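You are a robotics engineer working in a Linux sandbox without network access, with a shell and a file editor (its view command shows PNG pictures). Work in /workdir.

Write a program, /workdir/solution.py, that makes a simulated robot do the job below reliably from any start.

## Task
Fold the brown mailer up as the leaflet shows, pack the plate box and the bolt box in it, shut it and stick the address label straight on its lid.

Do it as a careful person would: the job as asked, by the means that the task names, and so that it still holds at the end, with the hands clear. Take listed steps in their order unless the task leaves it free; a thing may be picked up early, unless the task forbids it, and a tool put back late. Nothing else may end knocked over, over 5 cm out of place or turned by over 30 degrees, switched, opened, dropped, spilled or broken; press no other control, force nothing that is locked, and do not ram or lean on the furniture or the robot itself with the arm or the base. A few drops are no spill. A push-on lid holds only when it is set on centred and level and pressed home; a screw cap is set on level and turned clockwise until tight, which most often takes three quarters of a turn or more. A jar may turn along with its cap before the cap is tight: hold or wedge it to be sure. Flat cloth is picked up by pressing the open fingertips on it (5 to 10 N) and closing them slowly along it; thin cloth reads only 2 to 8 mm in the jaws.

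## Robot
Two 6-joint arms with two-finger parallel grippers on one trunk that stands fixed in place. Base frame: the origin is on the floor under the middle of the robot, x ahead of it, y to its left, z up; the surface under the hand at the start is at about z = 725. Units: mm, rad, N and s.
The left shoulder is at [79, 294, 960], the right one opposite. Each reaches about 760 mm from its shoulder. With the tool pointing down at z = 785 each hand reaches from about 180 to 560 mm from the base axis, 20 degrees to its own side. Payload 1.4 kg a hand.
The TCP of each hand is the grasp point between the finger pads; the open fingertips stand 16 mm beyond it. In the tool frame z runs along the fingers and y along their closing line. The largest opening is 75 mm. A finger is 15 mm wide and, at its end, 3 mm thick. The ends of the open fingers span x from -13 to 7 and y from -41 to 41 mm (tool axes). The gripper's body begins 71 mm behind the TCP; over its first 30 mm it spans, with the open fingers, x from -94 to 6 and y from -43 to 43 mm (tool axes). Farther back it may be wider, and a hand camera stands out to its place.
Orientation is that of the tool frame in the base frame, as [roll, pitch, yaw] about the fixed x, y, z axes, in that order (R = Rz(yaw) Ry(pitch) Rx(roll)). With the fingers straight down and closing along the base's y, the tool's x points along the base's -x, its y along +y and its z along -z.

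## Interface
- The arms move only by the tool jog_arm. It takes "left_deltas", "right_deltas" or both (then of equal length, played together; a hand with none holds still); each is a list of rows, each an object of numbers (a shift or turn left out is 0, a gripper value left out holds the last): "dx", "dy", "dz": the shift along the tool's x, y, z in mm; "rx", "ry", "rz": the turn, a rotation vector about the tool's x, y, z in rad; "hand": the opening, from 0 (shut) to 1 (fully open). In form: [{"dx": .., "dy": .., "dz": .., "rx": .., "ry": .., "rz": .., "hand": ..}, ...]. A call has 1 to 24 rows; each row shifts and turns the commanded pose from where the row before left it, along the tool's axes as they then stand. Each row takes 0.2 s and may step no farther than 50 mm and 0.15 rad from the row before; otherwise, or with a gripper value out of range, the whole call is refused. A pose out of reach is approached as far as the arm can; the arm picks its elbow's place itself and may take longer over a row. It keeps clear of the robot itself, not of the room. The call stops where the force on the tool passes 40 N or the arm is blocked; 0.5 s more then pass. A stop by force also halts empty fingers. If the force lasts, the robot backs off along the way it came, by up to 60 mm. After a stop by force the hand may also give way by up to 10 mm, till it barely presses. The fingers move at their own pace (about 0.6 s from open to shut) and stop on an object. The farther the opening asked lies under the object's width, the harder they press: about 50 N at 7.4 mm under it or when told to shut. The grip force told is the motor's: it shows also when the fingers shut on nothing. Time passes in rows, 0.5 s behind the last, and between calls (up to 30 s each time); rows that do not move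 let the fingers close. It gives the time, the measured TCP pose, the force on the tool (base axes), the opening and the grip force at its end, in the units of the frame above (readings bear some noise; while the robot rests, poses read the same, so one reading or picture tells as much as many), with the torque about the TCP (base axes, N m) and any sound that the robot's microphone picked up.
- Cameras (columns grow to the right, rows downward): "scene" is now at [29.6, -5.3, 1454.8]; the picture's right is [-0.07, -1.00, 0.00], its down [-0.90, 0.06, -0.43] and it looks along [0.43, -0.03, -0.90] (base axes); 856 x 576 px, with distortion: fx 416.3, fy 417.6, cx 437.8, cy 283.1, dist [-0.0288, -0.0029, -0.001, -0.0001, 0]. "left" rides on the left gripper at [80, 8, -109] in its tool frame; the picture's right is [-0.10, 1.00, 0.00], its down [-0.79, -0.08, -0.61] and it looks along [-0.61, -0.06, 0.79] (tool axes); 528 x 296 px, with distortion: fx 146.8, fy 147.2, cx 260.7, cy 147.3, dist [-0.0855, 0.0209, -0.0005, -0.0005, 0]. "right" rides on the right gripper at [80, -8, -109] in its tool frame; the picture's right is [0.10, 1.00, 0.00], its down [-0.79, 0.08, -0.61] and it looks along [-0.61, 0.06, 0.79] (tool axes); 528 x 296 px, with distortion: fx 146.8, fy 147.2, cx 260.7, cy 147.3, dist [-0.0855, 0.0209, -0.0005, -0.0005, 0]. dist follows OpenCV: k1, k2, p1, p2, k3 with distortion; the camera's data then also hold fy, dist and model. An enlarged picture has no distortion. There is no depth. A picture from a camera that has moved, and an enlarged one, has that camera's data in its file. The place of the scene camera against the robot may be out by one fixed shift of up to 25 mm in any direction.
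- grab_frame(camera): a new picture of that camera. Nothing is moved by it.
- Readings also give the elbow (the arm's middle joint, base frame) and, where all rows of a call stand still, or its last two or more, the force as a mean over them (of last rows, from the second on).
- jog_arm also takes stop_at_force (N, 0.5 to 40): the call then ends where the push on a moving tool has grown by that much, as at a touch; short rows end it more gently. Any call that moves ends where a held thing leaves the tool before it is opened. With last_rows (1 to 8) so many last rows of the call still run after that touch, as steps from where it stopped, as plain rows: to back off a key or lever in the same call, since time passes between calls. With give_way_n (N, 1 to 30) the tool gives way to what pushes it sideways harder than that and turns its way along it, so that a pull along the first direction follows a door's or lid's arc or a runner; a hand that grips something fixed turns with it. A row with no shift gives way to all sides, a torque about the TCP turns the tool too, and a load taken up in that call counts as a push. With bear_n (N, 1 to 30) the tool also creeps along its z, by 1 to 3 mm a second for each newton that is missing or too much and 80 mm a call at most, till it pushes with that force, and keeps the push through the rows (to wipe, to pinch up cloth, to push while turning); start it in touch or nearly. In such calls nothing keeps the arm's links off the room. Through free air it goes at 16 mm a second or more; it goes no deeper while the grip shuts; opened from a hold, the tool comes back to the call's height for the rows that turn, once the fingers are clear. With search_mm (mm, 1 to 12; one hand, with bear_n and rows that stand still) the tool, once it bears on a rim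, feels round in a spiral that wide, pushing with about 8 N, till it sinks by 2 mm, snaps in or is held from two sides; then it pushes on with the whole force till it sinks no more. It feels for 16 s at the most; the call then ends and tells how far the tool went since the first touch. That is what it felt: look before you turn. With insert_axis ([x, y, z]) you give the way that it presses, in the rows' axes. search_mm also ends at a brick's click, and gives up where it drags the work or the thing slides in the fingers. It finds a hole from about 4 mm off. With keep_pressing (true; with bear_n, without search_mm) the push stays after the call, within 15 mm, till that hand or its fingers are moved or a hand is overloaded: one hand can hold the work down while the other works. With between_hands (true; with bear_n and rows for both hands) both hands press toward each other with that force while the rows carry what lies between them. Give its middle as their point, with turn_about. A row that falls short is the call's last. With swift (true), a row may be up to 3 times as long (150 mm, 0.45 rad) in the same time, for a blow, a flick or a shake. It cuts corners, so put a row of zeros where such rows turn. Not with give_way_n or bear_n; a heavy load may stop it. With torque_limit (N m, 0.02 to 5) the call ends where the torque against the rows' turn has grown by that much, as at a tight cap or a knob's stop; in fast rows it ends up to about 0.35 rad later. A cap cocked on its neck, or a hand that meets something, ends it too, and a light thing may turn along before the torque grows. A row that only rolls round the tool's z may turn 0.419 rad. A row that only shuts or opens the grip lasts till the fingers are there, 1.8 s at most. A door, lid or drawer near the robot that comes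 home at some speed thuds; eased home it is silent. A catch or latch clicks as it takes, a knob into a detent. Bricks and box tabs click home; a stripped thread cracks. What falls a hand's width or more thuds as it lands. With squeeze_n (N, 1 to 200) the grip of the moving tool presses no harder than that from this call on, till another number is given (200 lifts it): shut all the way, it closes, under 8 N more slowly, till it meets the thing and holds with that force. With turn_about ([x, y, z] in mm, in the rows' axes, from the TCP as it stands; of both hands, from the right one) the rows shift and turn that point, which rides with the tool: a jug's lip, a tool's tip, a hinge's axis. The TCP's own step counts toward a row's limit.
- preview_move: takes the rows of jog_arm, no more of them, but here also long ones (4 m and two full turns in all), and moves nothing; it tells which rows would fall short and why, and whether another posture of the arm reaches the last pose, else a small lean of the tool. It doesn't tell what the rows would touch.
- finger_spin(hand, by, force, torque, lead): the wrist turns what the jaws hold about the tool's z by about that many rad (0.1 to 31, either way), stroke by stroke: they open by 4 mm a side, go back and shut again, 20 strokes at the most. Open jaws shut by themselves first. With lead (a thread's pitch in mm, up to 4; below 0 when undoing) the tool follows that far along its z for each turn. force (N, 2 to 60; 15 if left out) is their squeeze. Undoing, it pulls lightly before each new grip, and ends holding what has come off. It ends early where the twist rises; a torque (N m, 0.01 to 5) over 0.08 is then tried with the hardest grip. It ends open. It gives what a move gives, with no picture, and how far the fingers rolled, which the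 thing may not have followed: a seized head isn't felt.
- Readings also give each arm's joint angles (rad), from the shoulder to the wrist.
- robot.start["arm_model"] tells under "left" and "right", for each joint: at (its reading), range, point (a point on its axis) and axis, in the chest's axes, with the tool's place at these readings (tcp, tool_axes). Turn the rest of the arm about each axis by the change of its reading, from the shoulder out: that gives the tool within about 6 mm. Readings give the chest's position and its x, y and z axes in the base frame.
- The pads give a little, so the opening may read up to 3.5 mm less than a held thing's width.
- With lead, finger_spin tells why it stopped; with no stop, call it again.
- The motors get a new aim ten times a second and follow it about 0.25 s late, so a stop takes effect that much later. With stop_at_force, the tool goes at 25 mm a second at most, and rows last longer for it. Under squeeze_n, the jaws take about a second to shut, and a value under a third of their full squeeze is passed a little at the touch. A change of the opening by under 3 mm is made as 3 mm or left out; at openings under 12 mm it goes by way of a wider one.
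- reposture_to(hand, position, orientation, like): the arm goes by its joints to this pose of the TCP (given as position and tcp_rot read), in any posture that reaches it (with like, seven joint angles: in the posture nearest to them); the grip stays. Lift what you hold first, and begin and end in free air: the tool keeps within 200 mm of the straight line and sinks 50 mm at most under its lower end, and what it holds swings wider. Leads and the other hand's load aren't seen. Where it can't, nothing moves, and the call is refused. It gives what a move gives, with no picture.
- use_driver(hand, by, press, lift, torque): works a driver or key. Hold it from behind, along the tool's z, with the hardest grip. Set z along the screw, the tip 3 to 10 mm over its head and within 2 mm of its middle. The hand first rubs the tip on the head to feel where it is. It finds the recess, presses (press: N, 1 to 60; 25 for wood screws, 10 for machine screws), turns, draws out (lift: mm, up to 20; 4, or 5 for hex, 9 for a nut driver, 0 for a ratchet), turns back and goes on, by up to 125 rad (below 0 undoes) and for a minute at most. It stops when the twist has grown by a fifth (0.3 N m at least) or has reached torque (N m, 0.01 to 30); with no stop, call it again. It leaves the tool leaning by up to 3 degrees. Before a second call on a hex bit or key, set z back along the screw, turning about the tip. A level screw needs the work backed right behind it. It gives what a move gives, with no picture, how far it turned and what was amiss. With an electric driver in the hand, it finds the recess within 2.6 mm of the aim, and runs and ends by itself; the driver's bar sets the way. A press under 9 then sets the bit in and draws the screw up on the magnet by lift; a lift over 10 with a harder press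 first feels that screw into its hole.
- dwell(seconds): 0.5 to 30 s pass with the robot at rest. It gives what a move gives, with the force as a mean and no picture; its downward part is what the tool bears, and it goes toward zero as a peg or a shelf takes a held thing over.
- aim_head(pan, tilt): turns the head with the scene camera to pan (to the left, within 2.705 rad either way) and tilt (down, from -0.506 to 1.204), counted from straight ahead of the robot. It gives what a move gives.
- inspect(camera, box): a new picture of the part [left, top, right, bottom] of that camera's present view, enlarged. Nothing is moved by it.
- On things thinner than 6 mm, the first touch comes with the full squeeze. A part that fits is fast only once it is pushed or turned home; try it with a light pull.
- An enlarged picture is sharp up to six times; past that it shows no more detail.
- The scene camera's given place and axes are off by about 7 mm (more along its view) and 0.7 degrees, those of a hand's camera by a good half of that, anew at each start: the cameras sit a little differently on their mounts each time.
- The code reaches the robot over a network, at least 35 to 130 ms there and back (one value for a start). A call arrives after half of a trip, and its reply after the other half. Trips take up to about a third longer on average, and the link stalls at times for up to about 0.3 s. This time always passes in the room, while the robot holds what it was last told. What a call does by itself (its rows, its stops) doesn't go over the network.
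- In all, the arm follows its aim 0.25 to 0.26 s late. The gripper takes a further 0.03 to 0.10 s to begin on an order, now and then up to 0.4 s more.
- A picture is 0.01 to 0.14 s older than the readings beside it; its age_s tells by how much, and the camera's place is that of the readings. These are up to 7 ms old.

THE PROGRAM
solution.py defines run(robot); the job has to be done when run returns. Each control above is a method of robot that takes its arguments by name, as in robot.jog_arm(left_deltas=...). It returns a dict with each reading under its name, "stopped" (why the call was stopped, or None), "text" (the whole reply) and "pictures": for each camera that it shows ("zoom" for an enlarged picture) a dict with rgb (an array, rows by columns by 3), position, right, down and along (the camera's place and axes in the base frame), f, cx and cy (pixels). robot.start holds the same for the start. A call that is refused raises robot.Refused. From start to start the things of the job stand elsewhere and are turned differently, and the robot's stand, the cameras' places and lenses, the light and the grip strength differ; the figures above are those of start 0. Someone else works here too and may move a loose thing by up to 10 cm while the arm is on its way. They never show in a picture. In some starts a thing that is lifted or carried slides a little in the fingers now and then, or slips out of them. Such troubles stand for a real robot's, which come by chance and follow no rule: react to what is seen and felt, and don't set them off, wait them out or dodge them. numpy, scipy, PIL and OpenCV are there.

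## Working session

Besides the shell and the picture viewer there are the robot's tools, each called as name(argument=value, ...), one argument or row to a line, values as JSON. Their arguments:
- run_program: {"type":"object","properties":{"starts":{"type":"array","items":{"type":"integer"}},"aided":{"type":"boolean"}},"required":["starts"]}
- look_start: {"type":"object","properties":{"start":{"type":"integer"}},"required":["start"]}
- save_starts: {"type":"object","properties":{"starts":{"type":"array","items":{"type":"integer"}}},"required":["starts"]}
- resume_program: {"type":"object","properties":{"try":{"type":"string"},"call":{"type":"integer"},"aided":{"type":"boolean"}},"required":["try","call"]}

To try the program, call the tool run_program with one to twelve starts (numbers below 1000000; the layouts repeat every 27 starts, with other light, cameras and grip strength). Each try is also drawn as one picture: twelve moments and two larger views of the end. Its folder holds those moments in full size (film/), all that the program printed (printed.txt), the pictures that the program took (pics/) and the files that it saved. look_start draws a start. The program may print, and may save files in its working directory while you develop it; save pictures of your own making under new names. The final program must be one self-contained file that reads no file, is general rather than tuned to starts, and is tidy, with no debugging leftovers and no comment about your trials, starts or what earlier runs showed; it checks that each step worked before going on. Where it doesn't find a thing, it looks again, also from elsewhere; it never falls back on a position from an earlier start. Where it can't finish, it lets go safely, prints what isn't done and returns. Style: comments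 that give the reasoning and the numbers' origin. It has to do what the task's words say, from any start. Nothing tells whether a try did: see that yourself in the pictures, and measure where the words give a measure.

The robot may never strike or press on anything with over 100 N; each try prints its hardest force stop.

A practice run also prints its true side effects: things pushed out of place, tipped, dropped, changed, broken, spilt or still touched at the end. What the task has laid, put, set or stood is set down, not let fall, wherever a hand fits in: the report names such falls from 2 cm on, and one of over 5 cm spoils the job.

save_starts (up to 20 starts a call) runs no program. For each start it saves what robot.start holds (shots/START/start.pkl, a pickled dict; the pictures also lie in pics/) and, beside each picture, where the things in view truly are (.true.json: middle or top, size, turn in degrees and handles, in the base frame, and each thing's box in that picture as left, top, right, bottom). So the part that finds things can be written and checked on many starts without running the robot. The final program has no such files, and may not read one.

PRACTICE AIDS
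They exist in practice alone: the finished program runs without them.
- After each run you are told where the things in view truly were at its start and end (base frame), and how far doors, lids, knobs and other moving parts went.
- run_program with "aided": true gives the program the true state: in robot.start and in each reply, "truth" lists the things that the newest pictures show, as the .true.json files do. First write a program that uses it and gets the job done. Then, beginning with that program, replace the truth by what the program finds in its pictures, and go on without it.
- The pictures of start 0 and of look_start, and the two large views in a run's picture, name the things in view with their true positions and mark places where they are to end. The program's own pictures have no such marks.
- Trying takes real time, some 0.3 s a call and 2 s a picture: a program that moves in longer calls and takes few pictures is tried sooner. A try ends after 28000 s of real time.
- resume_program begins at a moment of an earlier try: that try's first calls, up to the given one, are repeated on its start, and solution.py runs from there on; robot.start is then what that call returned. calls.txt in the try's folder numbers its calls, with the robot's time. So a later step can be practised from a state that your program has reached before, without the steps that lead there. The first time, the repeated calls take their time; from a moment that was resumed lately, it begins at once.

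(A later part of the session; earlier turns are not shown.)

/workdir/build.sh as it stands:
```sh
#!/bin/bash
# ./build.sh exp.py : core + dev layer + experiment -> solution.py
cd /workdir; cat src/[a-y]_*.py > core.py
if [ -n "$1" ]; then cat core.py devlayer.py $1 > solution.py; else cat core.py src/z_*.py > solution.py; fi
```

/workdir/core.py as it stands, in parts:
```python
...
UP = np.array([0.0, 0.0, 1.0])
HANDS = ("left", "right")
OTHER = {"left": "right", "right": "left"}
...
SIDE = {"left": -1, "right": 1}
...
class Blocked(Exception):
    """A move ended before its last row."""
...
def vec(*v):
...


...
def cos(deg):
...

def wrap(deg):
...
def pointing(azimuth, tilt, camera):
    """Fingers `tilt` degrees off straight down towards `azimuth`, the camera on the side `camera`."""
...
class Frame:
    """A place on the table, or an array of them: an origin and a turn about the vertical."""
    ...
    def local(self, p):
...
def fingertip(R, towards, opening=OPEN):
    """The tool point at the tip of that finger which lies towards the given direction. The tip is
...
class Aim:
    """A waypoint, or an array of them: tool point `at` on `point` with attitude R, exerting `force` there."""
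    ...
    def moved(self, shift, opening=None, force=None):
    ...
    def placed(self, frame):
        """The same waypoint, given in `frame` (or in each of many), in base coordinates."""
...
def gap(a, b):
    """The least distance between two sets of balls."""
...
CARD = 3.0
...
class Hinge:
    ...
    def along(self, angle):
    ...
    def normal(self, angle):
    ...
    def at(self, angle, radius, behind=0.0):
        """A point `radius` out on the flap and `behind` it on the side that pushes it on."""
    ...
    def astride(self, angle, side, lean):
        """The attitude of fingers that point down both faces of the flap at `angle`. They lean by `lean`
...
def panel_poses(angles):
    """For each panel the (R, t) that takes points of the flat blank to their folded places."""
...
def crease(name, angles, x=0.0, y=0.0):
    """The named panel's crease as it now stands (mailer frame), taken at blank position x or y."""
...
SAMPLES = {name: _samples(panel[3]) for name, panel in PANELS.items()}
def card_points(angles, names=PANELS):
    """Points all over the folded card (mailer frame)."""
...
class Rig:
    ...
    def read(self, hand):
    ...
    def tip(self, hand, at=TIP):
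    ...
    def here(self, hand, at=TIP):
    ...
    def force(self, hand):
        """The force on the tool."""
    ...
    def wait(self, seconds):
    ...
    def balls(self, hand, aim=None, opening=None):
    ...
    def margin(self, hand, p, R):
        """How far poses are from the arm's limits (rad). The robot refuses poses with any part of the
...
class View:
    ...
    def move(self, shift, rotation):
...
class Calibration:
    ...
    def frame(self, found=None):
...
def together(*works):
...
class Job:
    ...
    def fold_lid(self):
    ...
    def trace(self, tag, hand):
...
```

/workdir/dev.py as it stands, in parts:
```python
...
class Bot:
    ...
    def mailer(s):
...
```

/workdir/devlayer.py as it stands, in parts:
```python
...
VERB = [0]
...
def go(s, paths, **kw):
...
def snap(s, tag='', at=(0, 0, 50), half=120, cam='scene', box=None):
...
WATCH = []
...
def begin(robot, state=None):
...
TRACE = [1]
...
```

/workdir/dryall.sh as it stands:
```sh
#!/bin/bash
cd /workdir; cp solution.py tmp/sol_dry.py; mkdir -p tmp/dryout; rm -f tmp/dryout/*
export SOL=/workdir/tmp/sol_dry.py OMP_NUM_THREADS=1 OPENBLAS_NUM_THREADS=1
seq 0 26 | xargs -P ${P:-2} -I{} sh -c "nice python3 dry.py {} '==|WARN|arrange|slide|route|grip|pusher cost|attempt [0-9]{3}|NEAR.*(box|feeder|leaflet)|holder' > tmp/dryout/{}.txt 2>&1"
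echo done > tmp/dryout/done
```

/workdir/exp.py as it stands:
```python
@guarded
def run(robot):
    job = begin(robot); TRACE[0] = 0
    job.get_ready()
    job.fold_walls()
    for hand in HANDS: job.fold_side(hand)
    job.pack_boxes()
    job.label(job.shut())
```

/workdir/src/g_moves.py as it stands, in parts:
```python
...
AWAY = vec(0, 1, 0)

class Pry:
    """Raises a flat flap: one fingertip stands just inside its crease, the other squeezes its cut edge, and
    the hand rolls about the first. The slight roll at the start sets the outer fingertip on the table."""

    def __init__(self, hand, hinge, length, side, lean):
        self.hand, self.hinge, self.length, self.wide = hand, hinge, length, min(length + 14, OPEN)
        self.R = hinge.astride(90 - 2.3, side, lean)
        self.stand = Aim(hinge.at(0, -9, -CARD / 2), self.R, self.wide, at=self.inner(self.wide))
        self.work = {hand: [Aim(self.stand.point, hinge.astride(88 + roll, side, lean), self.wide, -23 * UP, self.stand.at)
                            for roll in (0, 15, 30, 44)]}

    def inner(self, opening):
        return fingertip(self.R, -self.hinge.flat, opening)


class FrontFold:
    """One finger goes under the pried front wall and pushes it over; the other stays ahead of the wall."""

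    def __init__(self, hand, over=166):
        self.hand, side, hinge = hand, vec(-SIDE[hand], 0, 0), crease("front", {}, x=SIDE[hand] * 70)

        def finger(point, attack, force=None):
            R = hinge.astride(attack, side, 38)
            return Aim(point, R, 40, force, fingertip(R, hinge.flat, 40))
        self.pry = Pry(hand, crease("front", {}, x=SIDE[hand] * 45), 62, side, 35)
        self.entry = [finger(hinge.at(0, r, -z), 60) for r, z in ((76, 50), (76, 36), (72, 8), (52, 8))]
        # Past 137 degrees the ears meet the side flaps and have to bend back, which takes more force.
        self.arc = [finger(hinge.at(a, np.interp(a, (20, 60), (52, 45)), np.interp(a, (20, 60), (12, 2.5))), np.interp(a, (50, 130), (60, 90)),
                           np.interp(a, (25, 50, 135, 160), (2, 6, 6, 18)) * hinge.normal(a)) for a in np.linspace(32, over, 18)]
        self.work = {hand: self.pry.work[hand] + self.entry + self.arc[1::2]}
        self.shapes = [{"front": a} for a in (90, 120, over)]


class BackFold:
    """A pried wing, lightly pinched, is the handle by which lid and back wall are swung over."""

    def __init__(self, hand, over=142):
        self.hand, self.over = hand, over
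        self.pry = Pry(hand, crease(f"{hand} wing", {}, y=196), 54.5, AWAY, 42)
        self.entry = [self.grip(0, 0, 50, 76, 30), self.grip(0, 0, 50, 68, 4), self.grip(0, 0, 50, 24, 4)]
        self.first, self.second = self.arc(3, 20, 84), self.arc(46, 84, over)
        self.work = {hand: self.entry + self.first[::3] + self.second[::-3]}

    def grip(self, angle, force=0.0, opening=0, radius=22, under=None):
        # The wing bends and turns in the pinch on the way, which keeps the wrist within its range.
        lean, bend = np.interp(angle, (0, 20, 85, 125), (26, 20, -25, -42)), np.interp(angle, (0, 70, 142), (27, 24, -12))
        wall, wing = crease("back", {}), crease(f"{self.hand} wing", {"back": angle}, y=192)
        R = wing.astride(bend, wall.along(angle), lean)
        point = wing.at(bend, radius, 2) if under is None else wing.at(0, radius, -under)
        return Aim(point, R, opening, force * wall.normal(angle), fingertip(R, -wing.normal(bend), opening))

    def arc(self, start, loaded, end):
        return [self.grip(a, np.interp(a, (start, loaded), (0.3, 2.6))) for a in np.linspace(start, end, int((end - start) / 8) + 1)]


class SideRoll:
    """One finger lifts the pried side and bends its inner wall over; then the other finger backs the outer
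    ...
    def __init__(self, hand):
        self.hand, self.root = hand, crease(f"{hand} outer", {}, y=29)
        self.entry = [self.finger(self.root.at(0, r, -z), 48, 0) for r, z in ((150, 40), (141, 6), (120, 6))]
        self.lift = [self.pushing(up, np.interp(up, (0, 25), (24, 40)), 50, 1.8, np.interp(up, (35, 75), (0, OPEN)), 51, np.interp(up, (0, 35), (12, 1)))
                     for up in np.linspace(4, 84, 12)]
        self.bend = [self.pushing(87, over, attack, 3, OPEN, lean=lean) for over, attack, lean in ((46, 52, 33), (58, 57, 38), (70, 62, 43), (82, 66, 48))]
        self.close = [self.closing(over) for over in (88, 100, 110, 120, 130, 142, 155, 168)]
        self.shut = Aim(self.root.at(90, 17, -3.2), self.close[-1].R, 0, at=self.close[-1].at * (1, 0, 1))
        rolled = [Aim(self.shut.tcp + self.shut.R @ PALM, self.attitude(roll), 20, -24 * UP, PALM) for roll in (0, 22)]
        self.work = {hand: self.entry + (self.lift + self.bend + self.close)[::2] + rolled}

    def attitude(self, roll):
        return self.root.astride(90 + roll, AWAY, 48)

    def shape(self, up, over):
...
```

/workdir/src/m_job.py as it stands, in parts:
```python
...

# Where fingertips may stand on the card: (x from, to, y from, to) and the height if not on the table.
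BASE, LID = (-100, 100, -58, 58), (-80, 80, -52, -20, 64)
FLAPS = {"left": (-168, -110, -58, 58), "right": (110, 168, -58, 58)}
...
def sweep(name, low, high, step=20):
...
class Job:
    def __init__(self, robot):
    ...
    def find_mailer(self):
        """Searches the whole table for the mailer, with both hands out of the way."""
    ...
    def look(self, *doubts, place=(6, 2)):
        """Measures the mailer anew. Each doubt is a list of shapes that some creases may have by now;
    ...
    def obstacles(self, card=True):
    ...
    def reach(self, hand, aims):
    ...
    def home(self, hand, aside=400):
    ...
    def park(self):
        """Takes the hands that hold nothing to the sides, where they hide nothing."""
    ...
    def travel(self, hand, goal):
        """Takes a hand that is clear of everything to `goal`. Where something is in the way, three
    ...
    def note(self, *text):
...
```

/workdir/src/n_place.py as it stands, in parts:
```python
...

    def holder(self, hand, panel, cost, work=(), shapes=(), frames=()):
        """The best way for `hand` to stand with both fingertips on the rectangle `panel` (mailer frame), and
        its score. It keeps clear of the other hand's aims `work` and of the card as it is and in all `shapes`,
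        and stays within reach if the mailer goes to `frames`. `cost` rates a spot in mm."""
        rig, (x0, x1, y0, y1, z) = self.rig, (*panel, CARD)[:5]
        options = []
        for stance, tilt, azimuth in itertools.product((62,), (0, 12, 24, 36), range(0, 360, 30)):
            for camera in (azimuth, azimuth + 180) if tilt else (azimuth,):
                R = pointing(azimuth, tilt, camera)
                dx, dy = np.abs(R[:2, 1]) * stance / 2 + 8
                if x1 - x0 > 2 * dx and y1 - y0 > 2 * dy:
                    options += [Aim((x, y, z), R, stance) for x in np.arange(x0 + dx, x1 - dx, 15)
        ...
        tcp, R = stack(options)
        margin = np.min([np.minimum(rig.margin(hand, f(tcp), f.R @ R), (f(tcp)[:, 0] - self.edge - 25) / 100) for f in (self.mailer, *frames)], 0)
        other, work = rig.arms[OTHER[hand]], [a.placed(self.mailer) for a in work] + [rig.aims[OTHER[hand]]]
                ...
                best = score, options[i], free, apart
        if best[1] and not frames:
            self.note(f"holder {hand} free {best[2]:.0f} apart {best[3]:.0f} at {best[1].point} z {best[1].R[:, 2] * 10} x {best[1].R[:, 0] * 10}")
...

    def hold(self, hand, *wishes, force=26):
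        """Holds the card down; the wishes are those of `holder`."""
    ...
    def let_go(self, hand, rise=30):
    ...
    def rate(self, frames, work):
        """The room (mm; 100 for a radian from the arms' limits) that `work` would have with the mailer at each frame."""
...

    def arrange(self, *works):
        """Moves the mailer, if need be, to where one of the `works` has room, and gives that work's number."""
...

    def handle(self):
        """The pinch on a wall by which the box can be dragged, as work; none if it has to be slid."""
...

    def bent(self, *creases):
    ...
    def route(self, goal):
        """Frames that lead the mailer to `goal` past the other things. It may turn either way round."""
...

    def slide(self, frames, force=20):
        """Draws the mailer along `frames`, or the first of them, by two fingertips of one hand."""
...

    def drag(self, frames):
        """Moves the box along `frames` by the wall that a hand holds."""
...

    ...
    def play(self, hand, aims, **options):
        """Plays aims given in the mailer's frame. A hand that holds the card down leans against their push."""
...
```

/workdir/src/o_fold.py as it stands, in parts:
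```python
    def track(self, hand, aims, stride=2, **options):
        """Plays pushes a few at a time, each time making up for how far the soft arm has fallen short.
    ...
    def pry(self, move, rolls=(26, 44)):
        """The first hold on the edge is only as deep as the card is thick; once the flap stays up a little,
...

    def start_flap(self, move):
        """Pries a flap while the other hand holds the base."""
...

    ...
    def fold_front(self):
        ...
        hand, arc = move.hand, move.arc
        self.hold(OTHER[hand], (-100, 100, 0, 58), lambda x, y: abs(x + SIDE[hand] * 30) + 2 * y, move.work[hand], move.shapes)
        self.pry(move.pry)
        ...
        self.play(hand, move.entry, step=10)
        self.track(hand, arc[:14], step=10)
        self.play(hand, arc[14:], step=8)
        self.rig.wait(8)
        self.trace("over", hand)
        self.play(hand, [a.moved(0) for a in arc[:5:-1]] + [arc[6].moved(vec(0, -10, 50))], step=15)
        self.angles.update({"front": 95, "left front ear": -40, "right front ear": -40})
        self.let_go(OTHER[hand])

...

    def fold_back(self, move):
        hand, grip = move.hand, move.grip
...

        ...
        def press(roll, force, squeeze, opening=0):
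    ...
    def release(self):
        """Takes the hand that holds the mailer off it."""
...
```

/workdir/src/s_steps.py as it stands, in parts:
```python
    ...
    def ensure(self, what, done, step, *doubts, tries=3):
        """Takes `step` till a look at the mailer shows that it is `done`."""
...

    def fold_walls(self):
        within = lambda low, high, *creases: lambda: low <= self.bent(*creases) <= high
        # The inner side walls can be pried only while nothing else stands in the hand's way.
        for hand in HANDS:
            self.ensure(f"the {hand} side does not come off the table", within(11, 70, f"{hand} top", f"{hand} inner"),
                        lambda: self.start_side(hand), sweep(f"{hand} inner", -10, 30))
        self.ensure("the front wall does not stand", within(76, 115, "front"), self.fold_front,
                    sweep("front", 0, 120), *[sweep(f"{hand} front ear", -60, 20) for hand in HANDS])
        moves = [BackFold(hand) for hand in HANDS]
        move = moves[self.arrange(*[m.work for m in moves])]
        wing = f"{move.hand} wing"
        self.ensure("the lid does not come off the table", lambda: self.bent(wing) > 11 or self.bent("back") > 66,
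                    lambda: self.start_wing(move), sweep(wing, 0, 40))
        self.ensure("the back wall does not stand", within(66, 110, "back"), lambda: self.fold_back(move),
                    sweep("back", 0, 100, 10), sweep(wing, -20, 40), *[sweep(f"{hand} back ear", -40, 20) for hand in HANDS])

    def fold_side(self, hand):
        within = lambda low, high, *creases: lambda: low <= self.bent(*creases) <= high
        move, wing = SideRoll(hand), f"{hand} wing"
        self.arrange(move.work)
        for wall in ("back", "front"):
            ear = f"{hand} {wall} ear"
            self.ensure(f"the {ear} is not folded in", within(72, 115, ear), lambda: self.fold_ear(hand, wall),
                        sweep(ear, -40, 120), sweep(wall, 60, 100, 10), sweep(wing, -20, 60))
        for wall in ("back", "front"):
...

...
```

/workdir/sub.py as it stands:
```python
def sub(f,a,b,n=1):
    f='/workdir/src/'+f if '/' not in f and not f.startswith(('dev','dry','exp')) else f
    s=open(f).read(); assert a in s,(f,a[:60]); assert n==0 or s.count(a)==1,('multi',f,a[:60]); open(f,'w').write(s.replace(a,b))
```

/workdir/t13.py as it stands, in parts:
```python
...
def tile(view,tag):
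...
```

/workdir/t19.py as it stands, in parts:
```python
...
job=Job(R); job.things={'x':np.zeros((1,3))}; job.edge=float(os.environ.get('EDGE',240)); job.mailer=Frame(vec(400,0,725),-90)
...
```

```bash
cd /workdir; python3 - <<'E'
from sub import sub
s=open('src/n_place.py').read()
a=s.index("    def slide(self"); b=s.index("    def drag(self")
s=s[:a]+'''    def footholds(self, hand, stroke):
        """The best ways for a shut fingertip to stand on level card while the mailer goes through the frames
        `stroke`. For each its room (mm), its spot in the mailer's frame, and its aims as one array."""
        rig, poses, spots = self.rig, panel_poses(self.angles), []
        for name, (R, t) in poses.items():
            low, high = SAMPLES[name].min(0) + 22, SAMPLES[name].max(0) - 22
            if abs(R[2, 2]) > cos(4) and (low < high)[:2].all() and "wing" not in name:
                spots += [R @ vec(x, y, 0) + t + CARD / 2 * UP for x in (low[0], high[0]) for y in (low[1], high[1])]
        cards, things, options = card_points(self.angles), self.obstacles(card=False), []
        ways = [(0, 0), (0, 15), (0, 30)] + [(SIDE[hand] * a, t) for a in (45, 90) for t in (15, 30)]
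        for spot in spots:
            raised, best = cKDTree(np.vstack([cards[cards[:, 2] > spot[2] + 7], 999 * UP])), (-np.inf,)
            for (azimuth, tilt), camera in itertools.product(ways, (0, 180)):
                R = pointing(azimuth, tilt, azimuth + camera)
                aim = Aim(stroke(spot), np.tile(R, (len(stroke.yaw), 1, 1)), 0)
                room = min(100 * rig.margin(hand, aim.tcp, aim.R).min(), aim.point[:, 0].min() - self.edge - 15, 25)
                if room - tilt / 6 > max(best[0], 0):
                    centres, radii = rig.balls(hand, aim, 0)
                    free = np.minimum(things.query(centres)[0], raised.query(stroke.local(np.swapaxes(centres, 0, 1)))[0].T)
                    best = max(best, (min(room, (free - radii).min()) - tilt / 6, spot, aim), key=lambda b: b[0])
            options += [best] * int(best[0] > 2)
        return options

    def slide(self, frames, force=11):
        """Draws the mailer along `frames`, or the first of them, by a fingertip of each hand. One hand could
        not turn it, since the card rubs on the table as far out as its panels reach."""
        rig, pair = self.rig, None
        self.release()
        self.park()
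        for count in (12, 8, 5, 3, 2):
            stroke = Frame([f.origin for f in frames[:count]], [f.yaw for f in frames[:count]])
            worth = lambda left, right: min(left[0], right[0], 15) + min(np.linalg.norm(left[1] - right[1]), 280) / 8
            pairs = sorted(itertools.product(*[self.footholds(h, stroke) for h in HANDS]), key=lambda p: -worth(*p))
            apart = lambda left, right: gap(rig.balls("left", left[2], 0), rig.balls("right", right[2], 0)).min()
            pair = next((p for p in pairs[:150] if worth(*p) > 24 and apart(*p) > 45), None)
            if pair:
                break
        else:
            raise Blocked("the mailer is out of reach")
        self.note(f"slide {len(stroke.yaw)} of {len(frames)} worth {worth(*pair):.0f}", *[f"{p[0]:.0f} {p[1][:2]} {p[2].R[0, :, 2] * 10}" for p in pair])
        ways = {hand: [Aim(point, aim.R[0], 0) for point in aim.point] for hand, (_, _, aim) in zip(HANDS, pair)}
        for hand in HANDS:
            self.travel(hand, ways[hand][0].moved(25 * UP))
        for hand in HANDS:
            rig.press(hand, ways[hand][0], force)
        # The card's friction on the table, about 0.35, bends the soft arms back: it is fed forward, and what
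        # they still lag is made up for on the way.
        bias, last = {hand: np.zeros(3) for hand in HANDS}, len(stroke.yaw) - 1
        for k in [*range(1, last), last, last, last]:
            ahead = {hand: (ways[hand][k].point - rig.tip(hand)) * (1 - UP) for hand in HANDS}
            if k == last and max(map(np.linalg.norm, ahead.values())) < 3:
                break
            rig.go({hand: ways[hand][k].moved(bias[hand], force=force * (0.35 * way / (np.linalg.norm(way) + 2) - UP))
                    for hand, way in ahead.items()}, step=12)
            for hand in HANDS:
                bias[hand] = np.clip(0.8 * bias[hand] + 0.6 * (ways[hand][k].point - rig.tip(hand)) * (1 - UP) * (not self.dry), -25, 25)
        self.note("slid", *[f"miss {ways[h][-1].point - rig.tip(h)} bias {bias[h]}" for h in HANDS])
        # Bent arms would shoot the card on as they lift.
        rest = {hand: rig.here(hand).moved(0, 0) for hand in HANDS}
        rig.go({hand: [aim.moved(0, force=-force * UP), aim, aim.moved(30 * UP)] for hand, aim in rest.items()}, step=15)
        self.mailer = stroke[-1]
        self.park()
        if self.look(place=(10, 4)) < 0.7:
            self.find_mailer()
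            self.look(place=(15, 4))

'''+s[b:]
s=s.replace("def holder(self, hand, panel, cost, work=(), shapes=(), frames=()):","def holder(self, hand, panel, cost, work=(), shapes=()):")
s=s.replace('''as it is and in all `shapes`,
        and stays within reach if the mailer goes to `frames`. `cost` rates a spot in mm."""
        rig, (x0, x1, y0, y1, z) = self.rig, (*panel, CARD)[:5]''','''as it is and in all `shapes`.
        `cost` rates a spot in mm."""
        rig, (x0, x1, y0, y1), z = self.rig, panel, CARD''')
s=s.replace("margin = np.min([np.minimum(rig.margin(hand, f(tcp), f.R @ R), (f(tcp)[:, 0] - self.edge - 25) / 100) for f in (self.mailer, *frames)], 0)",
 "margin = np.minimum(rig.margin(hand, self.mailer(tcp), self.mailer.R @ R), (self.mailer(tcp)[:, 0] - self.edge - 25) / 100)")
s=s.replace("if best[1] and not frames:","if best[1]:")
open('src/n_place.py','w').write(s)
sub('m_job.py','''# Where fingertips may stand on the card: (x from, to, y from, to) and the height if not on the table.
BASE, LID = (-100, 100, -58, 58), (-80, 80, -52, -20, 64)''','''# Where fingertips may stand on the card: x from, to, y from, to.
BASE = (-100, 100, -58, 58)''')
sub('g_moves.py',"def __init__(self, hand, over=166):","def __init__(self, hand, over=142):")
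sub('g_moves.py','''        # Past 137 degrees the ears meet the side flaps and have to bend back, which takes more force.
''','''        # At about 140 degrees the ears meet the side flaps.
''')
sub('g_moves.py',"np.interp(a, (25, 50, 135, 160), (2, 6, 6, 18)) * hinge.normal(a)) for a in np.linspace(32, over, 18)]","np.interp(a, (25, 50), (2, 6)) * hinge.normal(a)) for a in np.linspace(32, over, 16)]")
sub('o_fold.py','''        self.track(hand, arc[:14], step=10)
        self.play(hand, arc[14:], step=8)
''','''        self.track(hand, arc, step=10)
''')
sub('o_fold.py','''self.angles.update({"front": 95, "left front ear": -40, "right front ear": -40})''','''self.angles["front"] = 81''')
sub('o_fold.py','''(-100, 100, 0, 58), lambda x, y: abs(x + SIDE[hand] * 30) + 2 * y, move.work[hand], move.shapes)''','''BASE, lambda x, y: abs(x + SIDE[hand] * 30) + 2 * y, move.work[hand], move.shapes, force=22)''')
sub('s_steps.py','''within(76, 115, "front"), self.fold_front,
                    sweep("front", 0, 120), *[sweep(f"{hand} front ear", -60, 20) for hand in HANDS])''','''within(66, 110, "front"), self.fold_front, sweep("front", 0, 100, 10))''')
E
./build.sh exp.py; cat > t21.py <<'E'
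from t20 import *
job.note=print; job.angles.update({'left inner':17,'right inner':17}); job.rig.aims['left']=job.home('left'); m=FrontFold('left')
for p in ((420,0,-90),(440,0,-90),(440,60,-90),(460,0,-78),(460,60,-78),(480,0,-66),(480,60,-66),(480,-60,-66)):
    job.mailer=Frame(vec(p[0],p[1],725),p[2]); print(p,end=' ')
    job.holder('right',BASE,lambda x,y: abs(x-30)+2*y,m.work['left'],m.shapes)
E
python3 t21.py 2>&1 | sed 's/\([0-9]\.[0-9]\)[0-9e+-]*/\1/g; s/  */ /g'
```

```text
(420, 0, -90) holder right free 25 apart 14 at [54.8 34.5 3. ] z [-1.0 -1.8 -9.7] x [-4.8 -8.4 2.0]
(440, 0, -90) holder right free 9 apart 6 at [54.8 17.2 3. ] z [-1.0 -1.8 -9.7] x [-4.8 -8.4 2.0]
(440, 60, -90) holder right free 19 apart 4 at [59. 25. 3.] z [ 1.2 2.0 -9.7] x [-1.8 -9.7 -2.0]
(460, 0, -78) holder right free 19 apart 4 at [59. 25. 3.] z [ 1.2 2.0 -9.7] x [-1.8 -9.7 -2.0]
(460, 60, -78) holder right free 15 apart 2 at [59. 50. 3.] z [ 2.4 4.0 -9.1] x [-1.8 -9.1 -4.0]
(480, 0, -66) holder right free 15 apart 2 at [59. 50. 3.] z [ 2.4 4.0 -9.1] x [-1.8 -9.1 -4.0]
(480, 60, -66) holder right free 9 apart 2 at [59. 25. 3.] z [ 2.4 4.0 -9.1] x [-1.8 -9.1 -4.0]
(480, -60, -66) holder right free 19 apart 4 at [59. 25. 3.] z [ 1.2 2.0 -9.7] x [-1.8 -9.7 -2.0]
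```

```bash
cd /workdir; python3 - <<'E'
from sub import sub
s=open('src/g_moves.py').read()
a=s.index("class FrontFold:"); b=s.index("class BackFold:")
s=s[:a]+'''class FrontFold:
    """One finger goes under the pried front wall and pushes it over; the other stays ahead of the wall."""

    def __init__(self, hand, first=0, over=142):
        self.hand, side, hinge = hand, vec(-SIDE[hand], 0, 0), crease("front", {}, x=SIDE[hand] * 70)

        def finger(point, attack, force=None):
            R = hinge.astride(attack, side, 38)
            return Aim(point, R, 40, force, fingertip(R, hinge.flat, 40))
        # At about 140 degrees the ears meet the side flaps.
        self.arc = [finger(hinge.at(a, np.interp(a, (20, 60), (52, 45)), np.interp(a, (20, 60), (12, 2.5))), np.interp(a, (50, 130), (60, 90)),
                           np.interp(a, (25, 50), (2, 6)) * hinge.normal(a)) for a in np.linspace(max(first, 32), over, 16)]
        self.entry = [finger(hinge.at(0, r, -z), 60) for r, z in ((76, 50), (76, 36), (72, 8), (52, 8))]
        if first > 32:
            self.entry = [self.arc[0].moved(out * hinge.along(first) - 10 * hinge.normal(first)) for out in (55, 0)]
        self.out = [finger(hinge.at(a, r, 6), 75) for a, r in ((120, 45), (100, 45), (78, 45), (80, 100))]
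        self.work = {hand: self.entry + self.arc[1::2]}
        self.shapes = [{"front": a} for a in (90, 120, over)]


'''+s[b:]
open('src/g_moves.py','w').write(s)
E
./build.sh exp.py; python3 t21.py 2>&1 | sed 's/\([0-9]\.[0-9]\)[0-9e+-]*/\1/g; s/  */ /g'
```

```text
(420, 0, -90) holder right free 29 apart 27 at [29. 25. 3.] z [ -0. -0. -10.] x [-1.8 -1.0 0.0]
(440, 0, -90) holder right free 29 apart 39 at [44. 25. 3.] z [ -0. -0. -10.] x [-1.8 -1.0 0.0]
(440, 60, -90) holder right free 19 apart 20 at [29. 25. 3.] z [ 1.2 2.0 -9.7] x [-1.8 -9.7 -2.0]
(460, 0, -78) holder right free 19 apart 22 at [29. 25. 3.] z [ 1.2 2.0 -9.7] x [-1.8 -9.7 -2.0]
(460, 60, -78) holder right free 9 apart 25 at [44. 25. 3.] z [ 2.4 4.0 -9.1] x [-1.8 -9.1 -4.0]
(480, 0, -66) holder right free 9 apart 18 at [29. 25. 3.] z [ 2.4 4.0 -9.1] x [-1.8 -9.1 -4.0]
(480, 60, -66) holder right free 9 apart 31 at [44. 25. 3.] z [ 2.4 4.0 -9.1] x [-1.8 -9.1 -4.0]
(480, -60, -66) holder right free 19 apart 29 at [44. 25. 3.] z [ 1.2 2.0 -9.7] x [-1.8 -9.7 -2.0]
```

```bash
cd /workdir; python3 - <<'E'
from sub import sub
sub('g_moves.py','''class Pry:
''','''def mirrored(hand, x, y, z, azimuth, tilt, camera, opening=0, force=0):
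    """An aim that is given for the left hand, or its mirror image for the right one."""
    if hand == "right":
        x, azimuth, camera = -x, 180 - azimuth, 180 - camera
    return Aim((x, y, z), pointing(azimuth, tilt, camera), opening, -force * UP)


class Pry:
''')
sub('g_moves.py','''        self.work = {hand: self.entry + self.first[::3] + self.second[::-3]}''',
'''        # The other hand must be able to stand on the base, and then on its side flap.
        self.work = {hand: self.entry + self.first[::3] + self.second[::-3],
                     OTHER[hand]: [mirrored(OTHER[hand], *stand, 62, 26) for stand in ((0, -25, CARD, 90, 12, -90), (-148, -19, CARD, 0, 24, 0))]}''')
sub('g_moves.py','''        self.work = {hand: self.entry + self.arc[1::2]}''','''        self.work = {hand: self.entry + self.arc[1::2], OTHER[hand]: [mirrored(OTHER[hand], -35, 25, CARD, 120, 12, -90, 62, 22)]}''')
sub('g_moves.py','''        self.work = {hand: self.entry + (self.lift + self.bend + self.close)[::2] + rolled}
''','''        self.work = {hand: self.entry + (self.lift + self.bend + self.close)[::2] + rolled}
        self.stand = {OTHER[hand]: [mirrored(OTHER[hand], -59, -25, CARD, 90, 12, -90, 62, 22)]}
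        # The back ear lies under the lid's wing, which leaves the hand about one way to fold it.
        self.ear = {hand: [mirrored(hand, -149, 68, 25, 0, 52, -84), mirrored(hand, -64, 48, 25, 49, 52, -35)]}
''')
s=open('src/o_fold.py').read()
a=s.index("    def start_flap("); b=s.index("    def fold_back(")
s=s[:a]+'''    def start_flap(self, name, moves):
        """Pries the named flap in one of the given ways, while the other hand holds the base."""
        move = moves[self.arrange(*[move.work for move in moves])]
        self.hold(OTHER[move.hand], BASE, lambda x, y: abs(x + 40 * SIDE[move.hand]) + abs(y), move.work[move.hand], force=15)
        self.pry(move)
        self.let_go(OTHER[move.hand])
        self.angles[name] = 18

    def fold_front(self):
        moves = [FrontFold(hand, self.angles["front"]) for hand in HANDS]
        move = moves[self.arrange(*[move.work for move in moves])]
        hand = move.hand
        self.travel(hand, move.entry[0].placed(self.mailer))
        self.hold(OTHER[hand], BASE, lambda x, y: abs(x + SIDE[hand] * 30) + 2 * y, move.work[hand], move.shapes, force=22)
        self.play(hand, move.entry, step=10)
        self.track(hand, move.arc, step=10)
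        self.rig.wait(8)
        self.trace("over", hand)
        self.play(hand, move.out, step=15)
        self.angles["front"] = 81
        self.let_go(OTHER[hand])

'''+s[b:]
open('src/o_fold.py','w').write(s)
s=open('src/s_steps.py').read()
a=s.index("    def fold_walls("); b=s.index("        for wall in (\"back\", \"front\"):\n            ear")
s=s[:a]+'''    def fold_walls(self):
        within = lambda low, high, *creases: lambda: low <= self.bent(*creases) <= high
        # The inner side walls can be pried only while nothing else stands in the hand's way.
        for hand in HANDS:
            inner = f"{hand} inner"
            pries = [Pry(hand, crease(inner, {}), 61, way * AWAY, lean) for lean in (22, 40) for way in (1, -1)]
            self.ensure(f"the {hand} side does not come off the table", within(11, 70, f"{hand} top", inner),
                        lambda: self.start_flap(inner, pries), sweep(inner, -10, 30))
        pries = [Pry(hand, crease("front", {}, x=SIDE[hand] * 45), 62, vec(-SIDE[hand], 0, 0), 35) for hand in HANDS]
        self.ensure("the front wall does not come off the table", within(11, 110, "front"),
                    lambda: self.start_flap("front", pries), sweep("front", 0, 40))
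        self.ensure("the front wall does not stand", within(66, 110, "front"), self.fold_front, sweep("front", 0, 100, 10))
        moves = [BackFold(hand) for hand in HANDS]
        move = moves[self.arrange(*[move.work for move in moves], go=False)]
        wing = f"{move.hand} wing"
        self.ensure("the lid does not come off the table", within(11, 70, wing), lambda: self.start_flap(wing, [move.pry]), sweep(wing, 0, 40))
        self.ensure("the back wall does not stand", within(66, 110, "back"), lambda: self.fold_back(move),
                    sweep("back", 0, 100, 10), sweep(wing, -20, 40), *[sweep(f"{hand} back ear", -40, 20) for hand in HANDS])

    def fold_side(self, hand):
        within = lambda low, high, *creases: lambda: low <= self.bent(*creases) <= high
        move, wing = SideRoll(hand), f"{hand} wing"
        self.arrange(together(move.work, move.ear, self.handle() or move.stand))
'''+s[b:]
open('src/s_steps.py','w').write(s)
sub('s_steps.py',"move = moves[self.arrange(*[move.work for move in moves], go=False)]","move = max(moves, key=lambda move: sum(self.best_place(work)[0] for work in (move.pry.work, move.work)))")
s=open('src/n_place.py').read()
a=s.index("    def arrange("); b=s.index("    def handle(")
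s=s[:a]+'''    def worth(self, frames, work):
        """The room for `work`, where more than 20 mm add little and less than 10 count threefold."""
        return np.interp(self.rate(frames, work), (-100, 10, 20, 35), (-320, 10, 20, 26))

    def best_place(self, work):
        """The best frame for `work` that is not needlessly far away: its score, its worth and the frame."""
        x, y, yaw = np.reshape(np.meshgrid(range(340, 520, 15), range(-180, 290, 20), range(-130, -45, 8)), (3, -1))
        places = Frame(np.c_[x, y, 0 * x + self.table], yaw)
        worth = self.worth(places, together(work, self.handle()))
        scores = worth - 0.03 * np.linalg.norm(places.origin - self.mailer.origin, axis=1) - 0.08 * np.abs(wrap(yaw - self.mailer.yaw))
        return scores.max(), worth[scores.argmax()], places[scores.argmax()]

    def arrange(self, *works):
        """Moves the mailer, if need be, to where one of the `works` has room, and gives that work's number."""
        goal = None
        for count in range(7):
            here = np.array([self.worth(self.mailer[None], work)[0] for work in works])
            if here.max() < 14 and goal is None:
                _, best, goal = max(map(self.best_place, works), key=lambda option: option[0])
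            if goal is None or here.max() > min(best - 4, 14) - 2 * count:
                break
            self.note(f"arrange from {self.mailer.origin[:2]} {self.mailer.yaw:.0f} worth {here} to {goal.origin[:2]} {goal.yaw:.0f} worth {best:.0f}")
            (self.drag if self.handle() else self.slide)(self.route(goal))
        self.note(f"arranged {self.mailer.origin[:2]} {self.mailer.yaw:.0f} worth {here}")
        if here.max() < -15:
            raise Blocked("there is no room")
        return int(here.argmax())

'''+s[b:]
open('src/n_place.py','w').write(s)
E
./build.sh exp.py; time ./dryall.sh; python3 drysum.py
```

```text
Still running in the background as job /tmp/bash_jobs.1000/235176c55ee1 (pid 15188).
```

```bash
cd /workdir; cp exp.py whole.py; cat > exp.py <<'E'
@guarded
def run(robot):
    job = begin(robot, '/workdir/runs/103_start10/lid_shut.pkl'); TRACE[0] = 1; VERB[0] = 1; ONLY[0] = 'lid|tuck|front wall'
    _rel = job.release
    def rel():
        _rel(); job.trace('released', 'left')
    job.release = rel
    _let = job.let_go
    def let(*a):
        job.trace('opened', 'left'); _let(*a); job.trace('risen', 'left')
    job.let_go = let
    job.fold_lid()
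E
./build.sh exp.py
```

```text
(no output)
```

resume_program(
  try="103_start10",
  call=473,
  aided=true,
)

```text
start 10: the program ran to its end; ended at 1113 s after 33 calls; force stops 0; side effects: none; picture: runs/104_start10/film.png
truly, at the start (base frame, mm): brown mailer middle [394.0, 21.0, 726.0], turned -90.0 degrees; plate box middle [336.0, 366.0, 735.0], turned -179.0 degrees; brown mailer inside top [398.0, 21.0, 728.0], turned -90.0 degrees; bolt box middle [536.0, 351.0, 734.0], turned 176.0 degrees; address label middle [570.0, -256.0, 800.0], turned -124.0 degrees; brown mailer left inner wall middle [394.0, 230.0, 726.0], turned to 0.0 degrees (shut 90.0, open 0.0); brown mailer left wall top middle [394.0, 196.0, 726.0], turned to 0.0 degrees (shut 90.0, open 0.0); brown mailer left outer wall middle [394.0, 161.0, 726.0], turned to 0.0 degrees (shut 90.0, open 0.0); brown mailer right front ear middle [302.0, -111.0, 726.0], turned to -0.0 degrees (shut 90.0, open 0.0); brown mailer front wall middle [301.0, 21.0, 726.0], turned to 0.0 degrees (shut 90.0, open 0.0); brown mailer left front ear middle [302.0, 153.0, 726.0], turned to -0.0 degrees (shut 90.0, open 0.0); brown mailer left back ear middle [486.0, 153.0, 726.0], turned to 0.0 degrees (shut 90.0, open 0.0); brown mailer right outer wall middle [394.0, -119.0, 726.0], turned to 0.0 degrees (shut 90.0, open 0.0); brown mailer right wall top middle [393.0, -154.0, 726.0], turned to 0.0 degrees (shut 90.0, open 0.0); brown mailer right inner wall middle [393.0, -188.0, 726.0], turned to 0.0 degrees (shut 90.0, open 0.0); brown mailer right back ear middle [485.0, -112.0, 726.0], turned to 0.0 degrees (shut 90.0, open 0.0)
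truly, at the end (base frame, mm): brown mailer middle [426.0, -49.0, 726.0], turned -67.0 degrees; plate box middle [446.0, -4.0, 738.0], turned 113.0 degrees; brown mailer inside top [429.0, -48.0, 728.0], turned -67.0 degrees; bolt box middle [417.0, -69.0, 737.0], turned 113.0 degrees; address label middle [570.0, -256.0, 800.0], turned -124.0 degrees; brown mailer tuck flap middle [373.0, -71.0, 797.0], turned to 102.1 degrees (shut 90.0, open 0.0); brown mailer lid middle [428.0, -48.0, 807.0], turned to 71.5 degrees (shut 90.0, open 0.0); brown mailer front wall middle [368.0, -73.0, 758.0], turned to 89.1 degrees (shut 90.0, open 0.0); brown mailer right lid wing middle [458.0, -141.0, 785.0], turned to 88.6 degrees (shut 90.0, open 0.0); brown mailer left lid wing middle [384.0, 39.0, 785.0], turned to 88.6 degrees (shut 90.0, open 0.0); brown mailer right wall top middle [466.0, -147.0, 790.0], turned to 86.1 degrees (shut 90.0, open 0.0); brown mailer left wall top middle [385.0, 48.0, 790.0], turned to 85.3 degrees (shut 90.0, open 0.0); brown mailer back wall middle [482.0, -26.0, 758.0], turned to 91.2 degrees (shut 90.0, open 0.0); brown mailer right front ear middle [434.0, -160.0, 757.0], turned to 89.5 degrees (shut 90.0, open 0.0); brown mailer right inner wall middle [464.0, -143.0, 759.0], turned to 93.2 degrees (shut 90.0, open 0.0); brown mailer left front ear middle [353.0, 34.0, 757.0], turned to 89.5 degrees (shut 90.0, open 0.0)
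truly, parts that move: brown mailer left inner wall turns from 90 (shut) to 0 (open) degrees: 0 at the start, -0.6 to 125.8 on the way, 94 at the end; brown mailer left wall top turns from 90 (shut) to 0 (open) degrees: 0 at the start, 0 to 85.9 on the way, 85.3 at the end; brown mailer left outer wall turns from 90 (shut) to 0 (open) degrees: 0 at the start, -1 to 90.4 on the way, 89.6 at the end; brown mailer right front ear turns from 90 (shut) to 0 (open) degrees: -0 at the start, -76.6 to 156.4 on the way, 89.5 at the end; brown mailer front wall turns from 90 (shut) to 0 (open) degrees: 0 at the start, 0 to 160.5 on the way, 89.1 at the end; brown mailer left front ear turns from 90 (shut) to 0 (open) degrees: -0 at the start, -76.6 to 149.5 on the way, 89.5 at the end; brown mailer left back ear turns from 90 (shut) to 0 (open) degrees: 0 at the start, -3.1 to 158.2 on the way, 89.5 at the end; brown mailer right outer wall turns from 90 (shut) to 0 (open) degrees: 0 at the start, -0.1 to 90.6 on the way, 89.6 at the end
```

```bash
cd /workdir; ./L 60; cat /tmp/bash_jobs.1000/235176c55ee1/stdout
```

```text
1074s travel:1414 l e[-2 -4 -5.] F[1 2 0.] w38
1078s fold_lid:2022 l e[ 3 1 14.] F[-2 2 5.] w31
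SNAP 0 1078s bent [-47 47 194.] w31 F[-2 2 5.]: Lwing=85 Rwing=84 front=91 lid=10 tuck=147 | [431.0, -46.0 -67
1081s release:1865
SNAP 1 1081s opened w31 F[-2 -1 4.]: Lwing=85 Rwing=84 front=91 lid=10 tuck=147 | [431.0, -46.0 -67
1083s let_go:1476 r e[-3 -0 -3.] F[-1 -1 -1.] w24
SNAP 2 1083s risen w31 F[-2 -1 4.]: Lwing=85 Rwing=84 front=91 lid=10 tuck=147 | [431.0, -46.0 -67
1088s travel:1414 r e[ 2 6 -1.] F[-0 1 0.] w24
SNAP 3 1088s released w31 F[-3 -1 3.]: Lwing=85 Rwing=84 front=91 lid=10 tuck=147 | [431.0, -46.0 -67
1091s track:1659 l e[3 0 3.] F[ 0 1 11.] w31
SNAP 4 1091s miss [-3 -0 -3.] bias 2 w31 F[ 0 1 11.]: Lwing=85 Rwing=84 front=91 lid=23 tuck=153 | [431.0, -46.0 -67
1092s track:1659 l e[ 3 -1 5.] F[-2 -1 12.] w31
SNAP 5 1092s miss [-3 1 -3.] bias 4 w31 F[-2 -1 12.]: Lwing=87 Rwing=87 front=91 lid=37 tuck=153 | [431.0, -46.0 -67
1094s track:1659 l e[ 2 -0 7.] F[-2 -3 9.] w31
SNAP 6 1094s miss [-2 0 -3.] bias 6 w31 F[-2 -3 9.]: Lwing=88 Rwing=88 front=91 lid=50 tuck=153 | [431.0, -45.0 -67
1095s track:1659 l e[ 3 -3 8.] F[-1 -0 6.] w31
SNAP 7 1095s miss [-3 3 -2.] bias 8 w31 F[-1 -0 6.]: Lwing=88 Rwing=88 front=91 lid=64 tuck=153 | [431.0, -45.0 -67
1096s track:1659 l e[ 3 -3 11.] F[-2 -2 8.] w31
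SNAP 8 1096s miss [-3 3 -3.] bias 10 w31 F[-2 -2 8.]: Lwing=89 Rwing=89 front=91 lid=76 tuck=153 | [431.0, -46.0 -67
SNAP 9 1096s carried w31 F[-2 -2 8.]: Lwing=89 Rwing=89 front=91 lid=76 tuck=153 | [431.0, -46.0 -67
1100s fold_lid:2028 l e[-7 3 -8.] F[1 1 4.] w74
SNAP 10 1100s rolled w74 F[1 1 4.]: Lwing=89 Rwing=89 front=89 lid=80 tuck=98 | [426.0, -48.0 -68
1101s track:1659 l e[-7 4 -2.] F[-1 2 6.] w74
SNAP 11 1101s miss [ 7 -4 2.] bias -1 w74 F[-1 2 6.]: Lwing=89 Rwing=89 front=89 lid=84 tuck=95 | [426.0, -48.0 -68
1102s track:1659 l e[-7 4 5.] F[-5 0 10.] w74
SNAP 12 1102s miss [ 7 -4 -6.] bias 3 w74 F[-5 0 10.]: Lwing=89 Rwing=89 front=89 lid=85 tuck=95 | [426.0, -48.0 -68
1104s fold_lid:2031 l e[-9 -1 -0.] F[-3 4 18.] w74
SNAP 13 1109s pressed [ 6 -3 62.] w74 F[-1 4 18.]: Lwing=89 Rwing=89 front=88 lid=88 tuck=91 | [426.0, -48.0 -68
SNAP 14 1109s opened w74 F[-1 4 18.]: Lwing=89 Rwing=89 front=88 lid=88 tuck=91 | [426.0, -48.0 -68
1113s let_go:1476 l e[ -6 -2 -10.] F[ 0 -1 0.] w74
SNAP 15 1113s risen w74 F[ 0 -1 0.]: Lwing=89 Rwing=89 front=89 lid=72 tuck=102 | [426.0, -49.0 -67
END real 94s cpu 2s sim 1113s calls 33
0 sl4 N:slide/front-4 N:slide/right-5 N:slide/left 0
1 sl4 fwc:Wpry bws:route9 bbp:grip-34,16,51 bbp:Wtravel bbp:Wsettle bbp:Wpick N:pry/feede-3
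2 sl7 lsc:route3 rsc:route4 fws:route6 fws:worth10 lco:route6 bws:route5 bws:worth9 N:slide/front4 N:slide/right-3
3 sl7 bws:route10 bws:worth11 bbp:grip-3,27,45 N:slide/right-3 N:slide/front-3 N:slide/left -1
4 sl6 :Wtravel lsc:route7 lsc:Wslide fwc:Wpry bws:route4 bws:worth7 lfe:Wlet_go lfe:Wtravel lsw:route1 lsw:Wdrag lsw:worth-12 pbp:route1 rwf:route3 rwf:worth4 N:latch_side/feede2 N:hold_front/feede-1
5 sl3 fwc:Wpry
6 sl6 lsc:route7 N:slide/front3 N:slide/left -17 N:slide/right0
7 sl3 N:pry/feede-7 N:slide/right-3
8 sl5 :Wtravel fwc:Wpry N:pry/plate-3 N:pry/feede-7 N:slide/left -26
9 sl8 lsc:route11 fwc:Wpry lco:hold55/8 bws:route5 bws:worth10 N:slide/right-3 N:slide/right0
10 sl2 N:slide/right-5
11 sl5 bws:route4 bws:worth6 bbp:grip-61,21,28 bbp:Wtravel bbp:Wsettle bbp:Wpick N:pry/bolt 2 N:slide/front3 N:slide/right-4 N:slide/left -17
12 sl4 lsc:route2 rsc:Wtravel N:pry/feede-14 N:slide/right-1
13 sl7 fwc:Wpry bws:route2 bws:Wslide bws:worth1 bws:hold-7/230 lsw:route2 lsw:Wdrag lsw:worth-15 rsw:Wlatch_side pbp:route2 pbp:Wdrag bbp:grip-29,23,40 bbp:Wtravel bbp:Wsettle bbp:Wpick N:slide/front-6 N:slide/right-7
14 sl4 fwc:Wpry bws:route2 bws:worth-0 bws:hold-7/230 bws:Wslide N:slide/front-6 N:slide/right-4
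15 sl5 fwc:Wpry bws:route5 bws:worth8 bws:hold-9/199 N:slide/right-6 N:stand_on/feede-2 N:let_go/feede-2 N:slide/left -6 N:slide/lid-11 N:slide/left -16 N:slide/tuck-6
16 sl2 bws:route2 bws:worth-2 N:pry/feede-10 N:slide/right-6
17 sl4 :Wtravel fwc:Wpry N:slide/right3 N:slide/front3
18 sl7 lsc:Wslide fwc:Wpry lco:hold26/7 N:slide/left -14
19 sl3 pbp:grip-74,17,42 pbp:Wtravel pbp:Wsettle pbp:Wpick N:pry/bolt 1
20 sl4 fwc:Wpry bws:route10 bbp:grip-7,20,52
21 sl2 lsc:Wslide
22 sl4 lsc:route8
23 sl3 N:slide/right0
24 sl2 :Wtravel bws:route7 bws:worth12 N:pry/feede-10 N:pry/bolt -4
25 sl5 fwc:route9 fwc:Wpry N:slide/lid4 N:slide/tuck3 N:slide/right-2
26 sl5 :Wtravel fwc:Wpry bws:route3 bws:worth4 bws:hold-10/246 N:pry/bolt 0 N:slide/right-2
```

View /workdir/runs/104_start10/strip0.jpg

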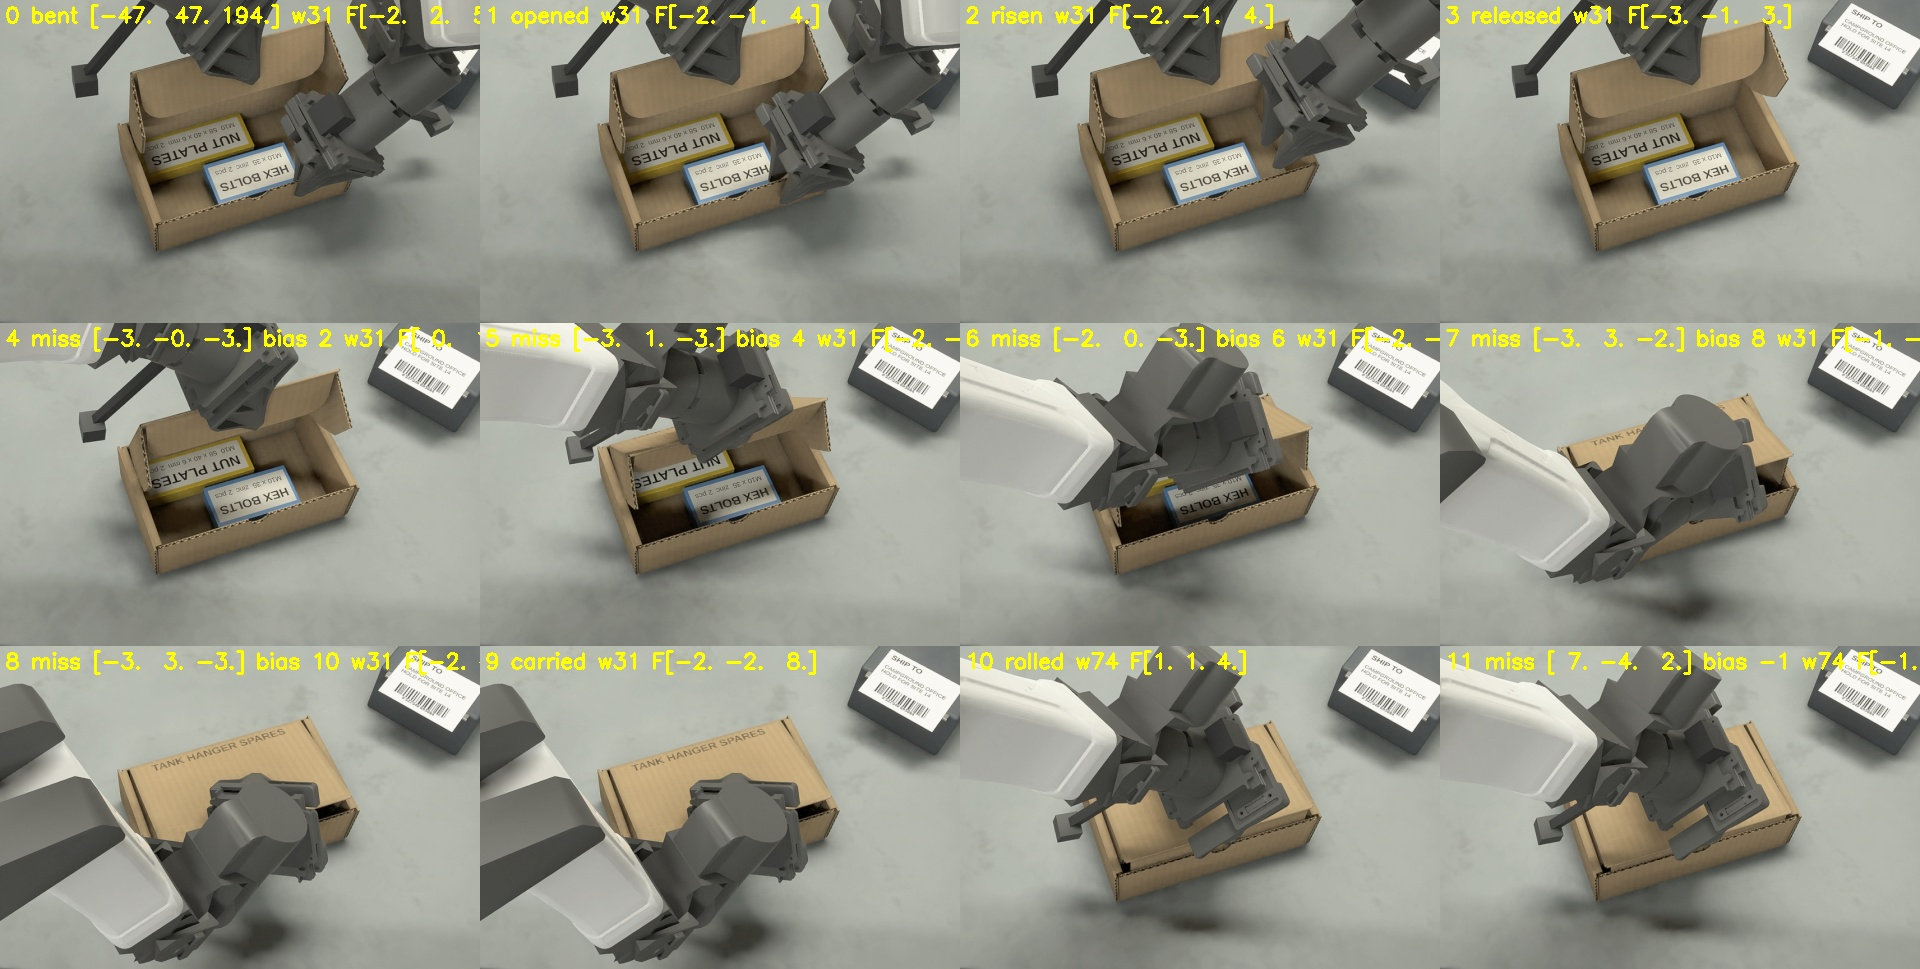

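```bash
cd /workdir; sed -n '472,492p' runs/103_start10/calls.txt | cut -c1-200; ls runs/103_start10/film; cat > exp.py <<'E'
@guarded
def run(robot):
    job = begin(robot, '/workdir/runs/103_start10/lid_shut.pkl'); TRACE[0] = 0; VERB[0] = 1; ONLY[0] = 'lid|tuck|front wall'
    WATCH[:] = ['plate box', 'bolt box']
    job.fold_lid(); job.snap('end'); job.park(); job.snap('parked')
E
./build.sh exp.py
```

```text
472 1069.1 s jog_arm
473 1069.3 s inspect
474 1074.5 s jog_arm
475 1079.1 s jog_arm
476 1081.5 s jog_arm
477 1083.6 s jog_arm
478 1088.6 s jog_arm
479 1090.7 s jog_arm
480 1091.9 s jog_arm
481 1093.1 s jog_arm
482 1094.5 s jog_arm
483 1095.7 s jog_arm
484 1098.7 s jog_arm
485 1099.8 s jog_arm
486 1100.8 s jog_arm
487 1102.5 s jog_arm
488 1108.1 s dwell
489 1111.3 s jog_arm
490 1116.0 s jog_arm
491 1116.1 s inspect
492 1116.9 s grab_frame
00_0s.png
01_33s.png
02_79s.png
03_114s.png
04_190s.png
05_302s.png
06_507s.png
07_627s.png
08_777s.png
09_910s.png
10_1117s.png
11_1239s.png
```

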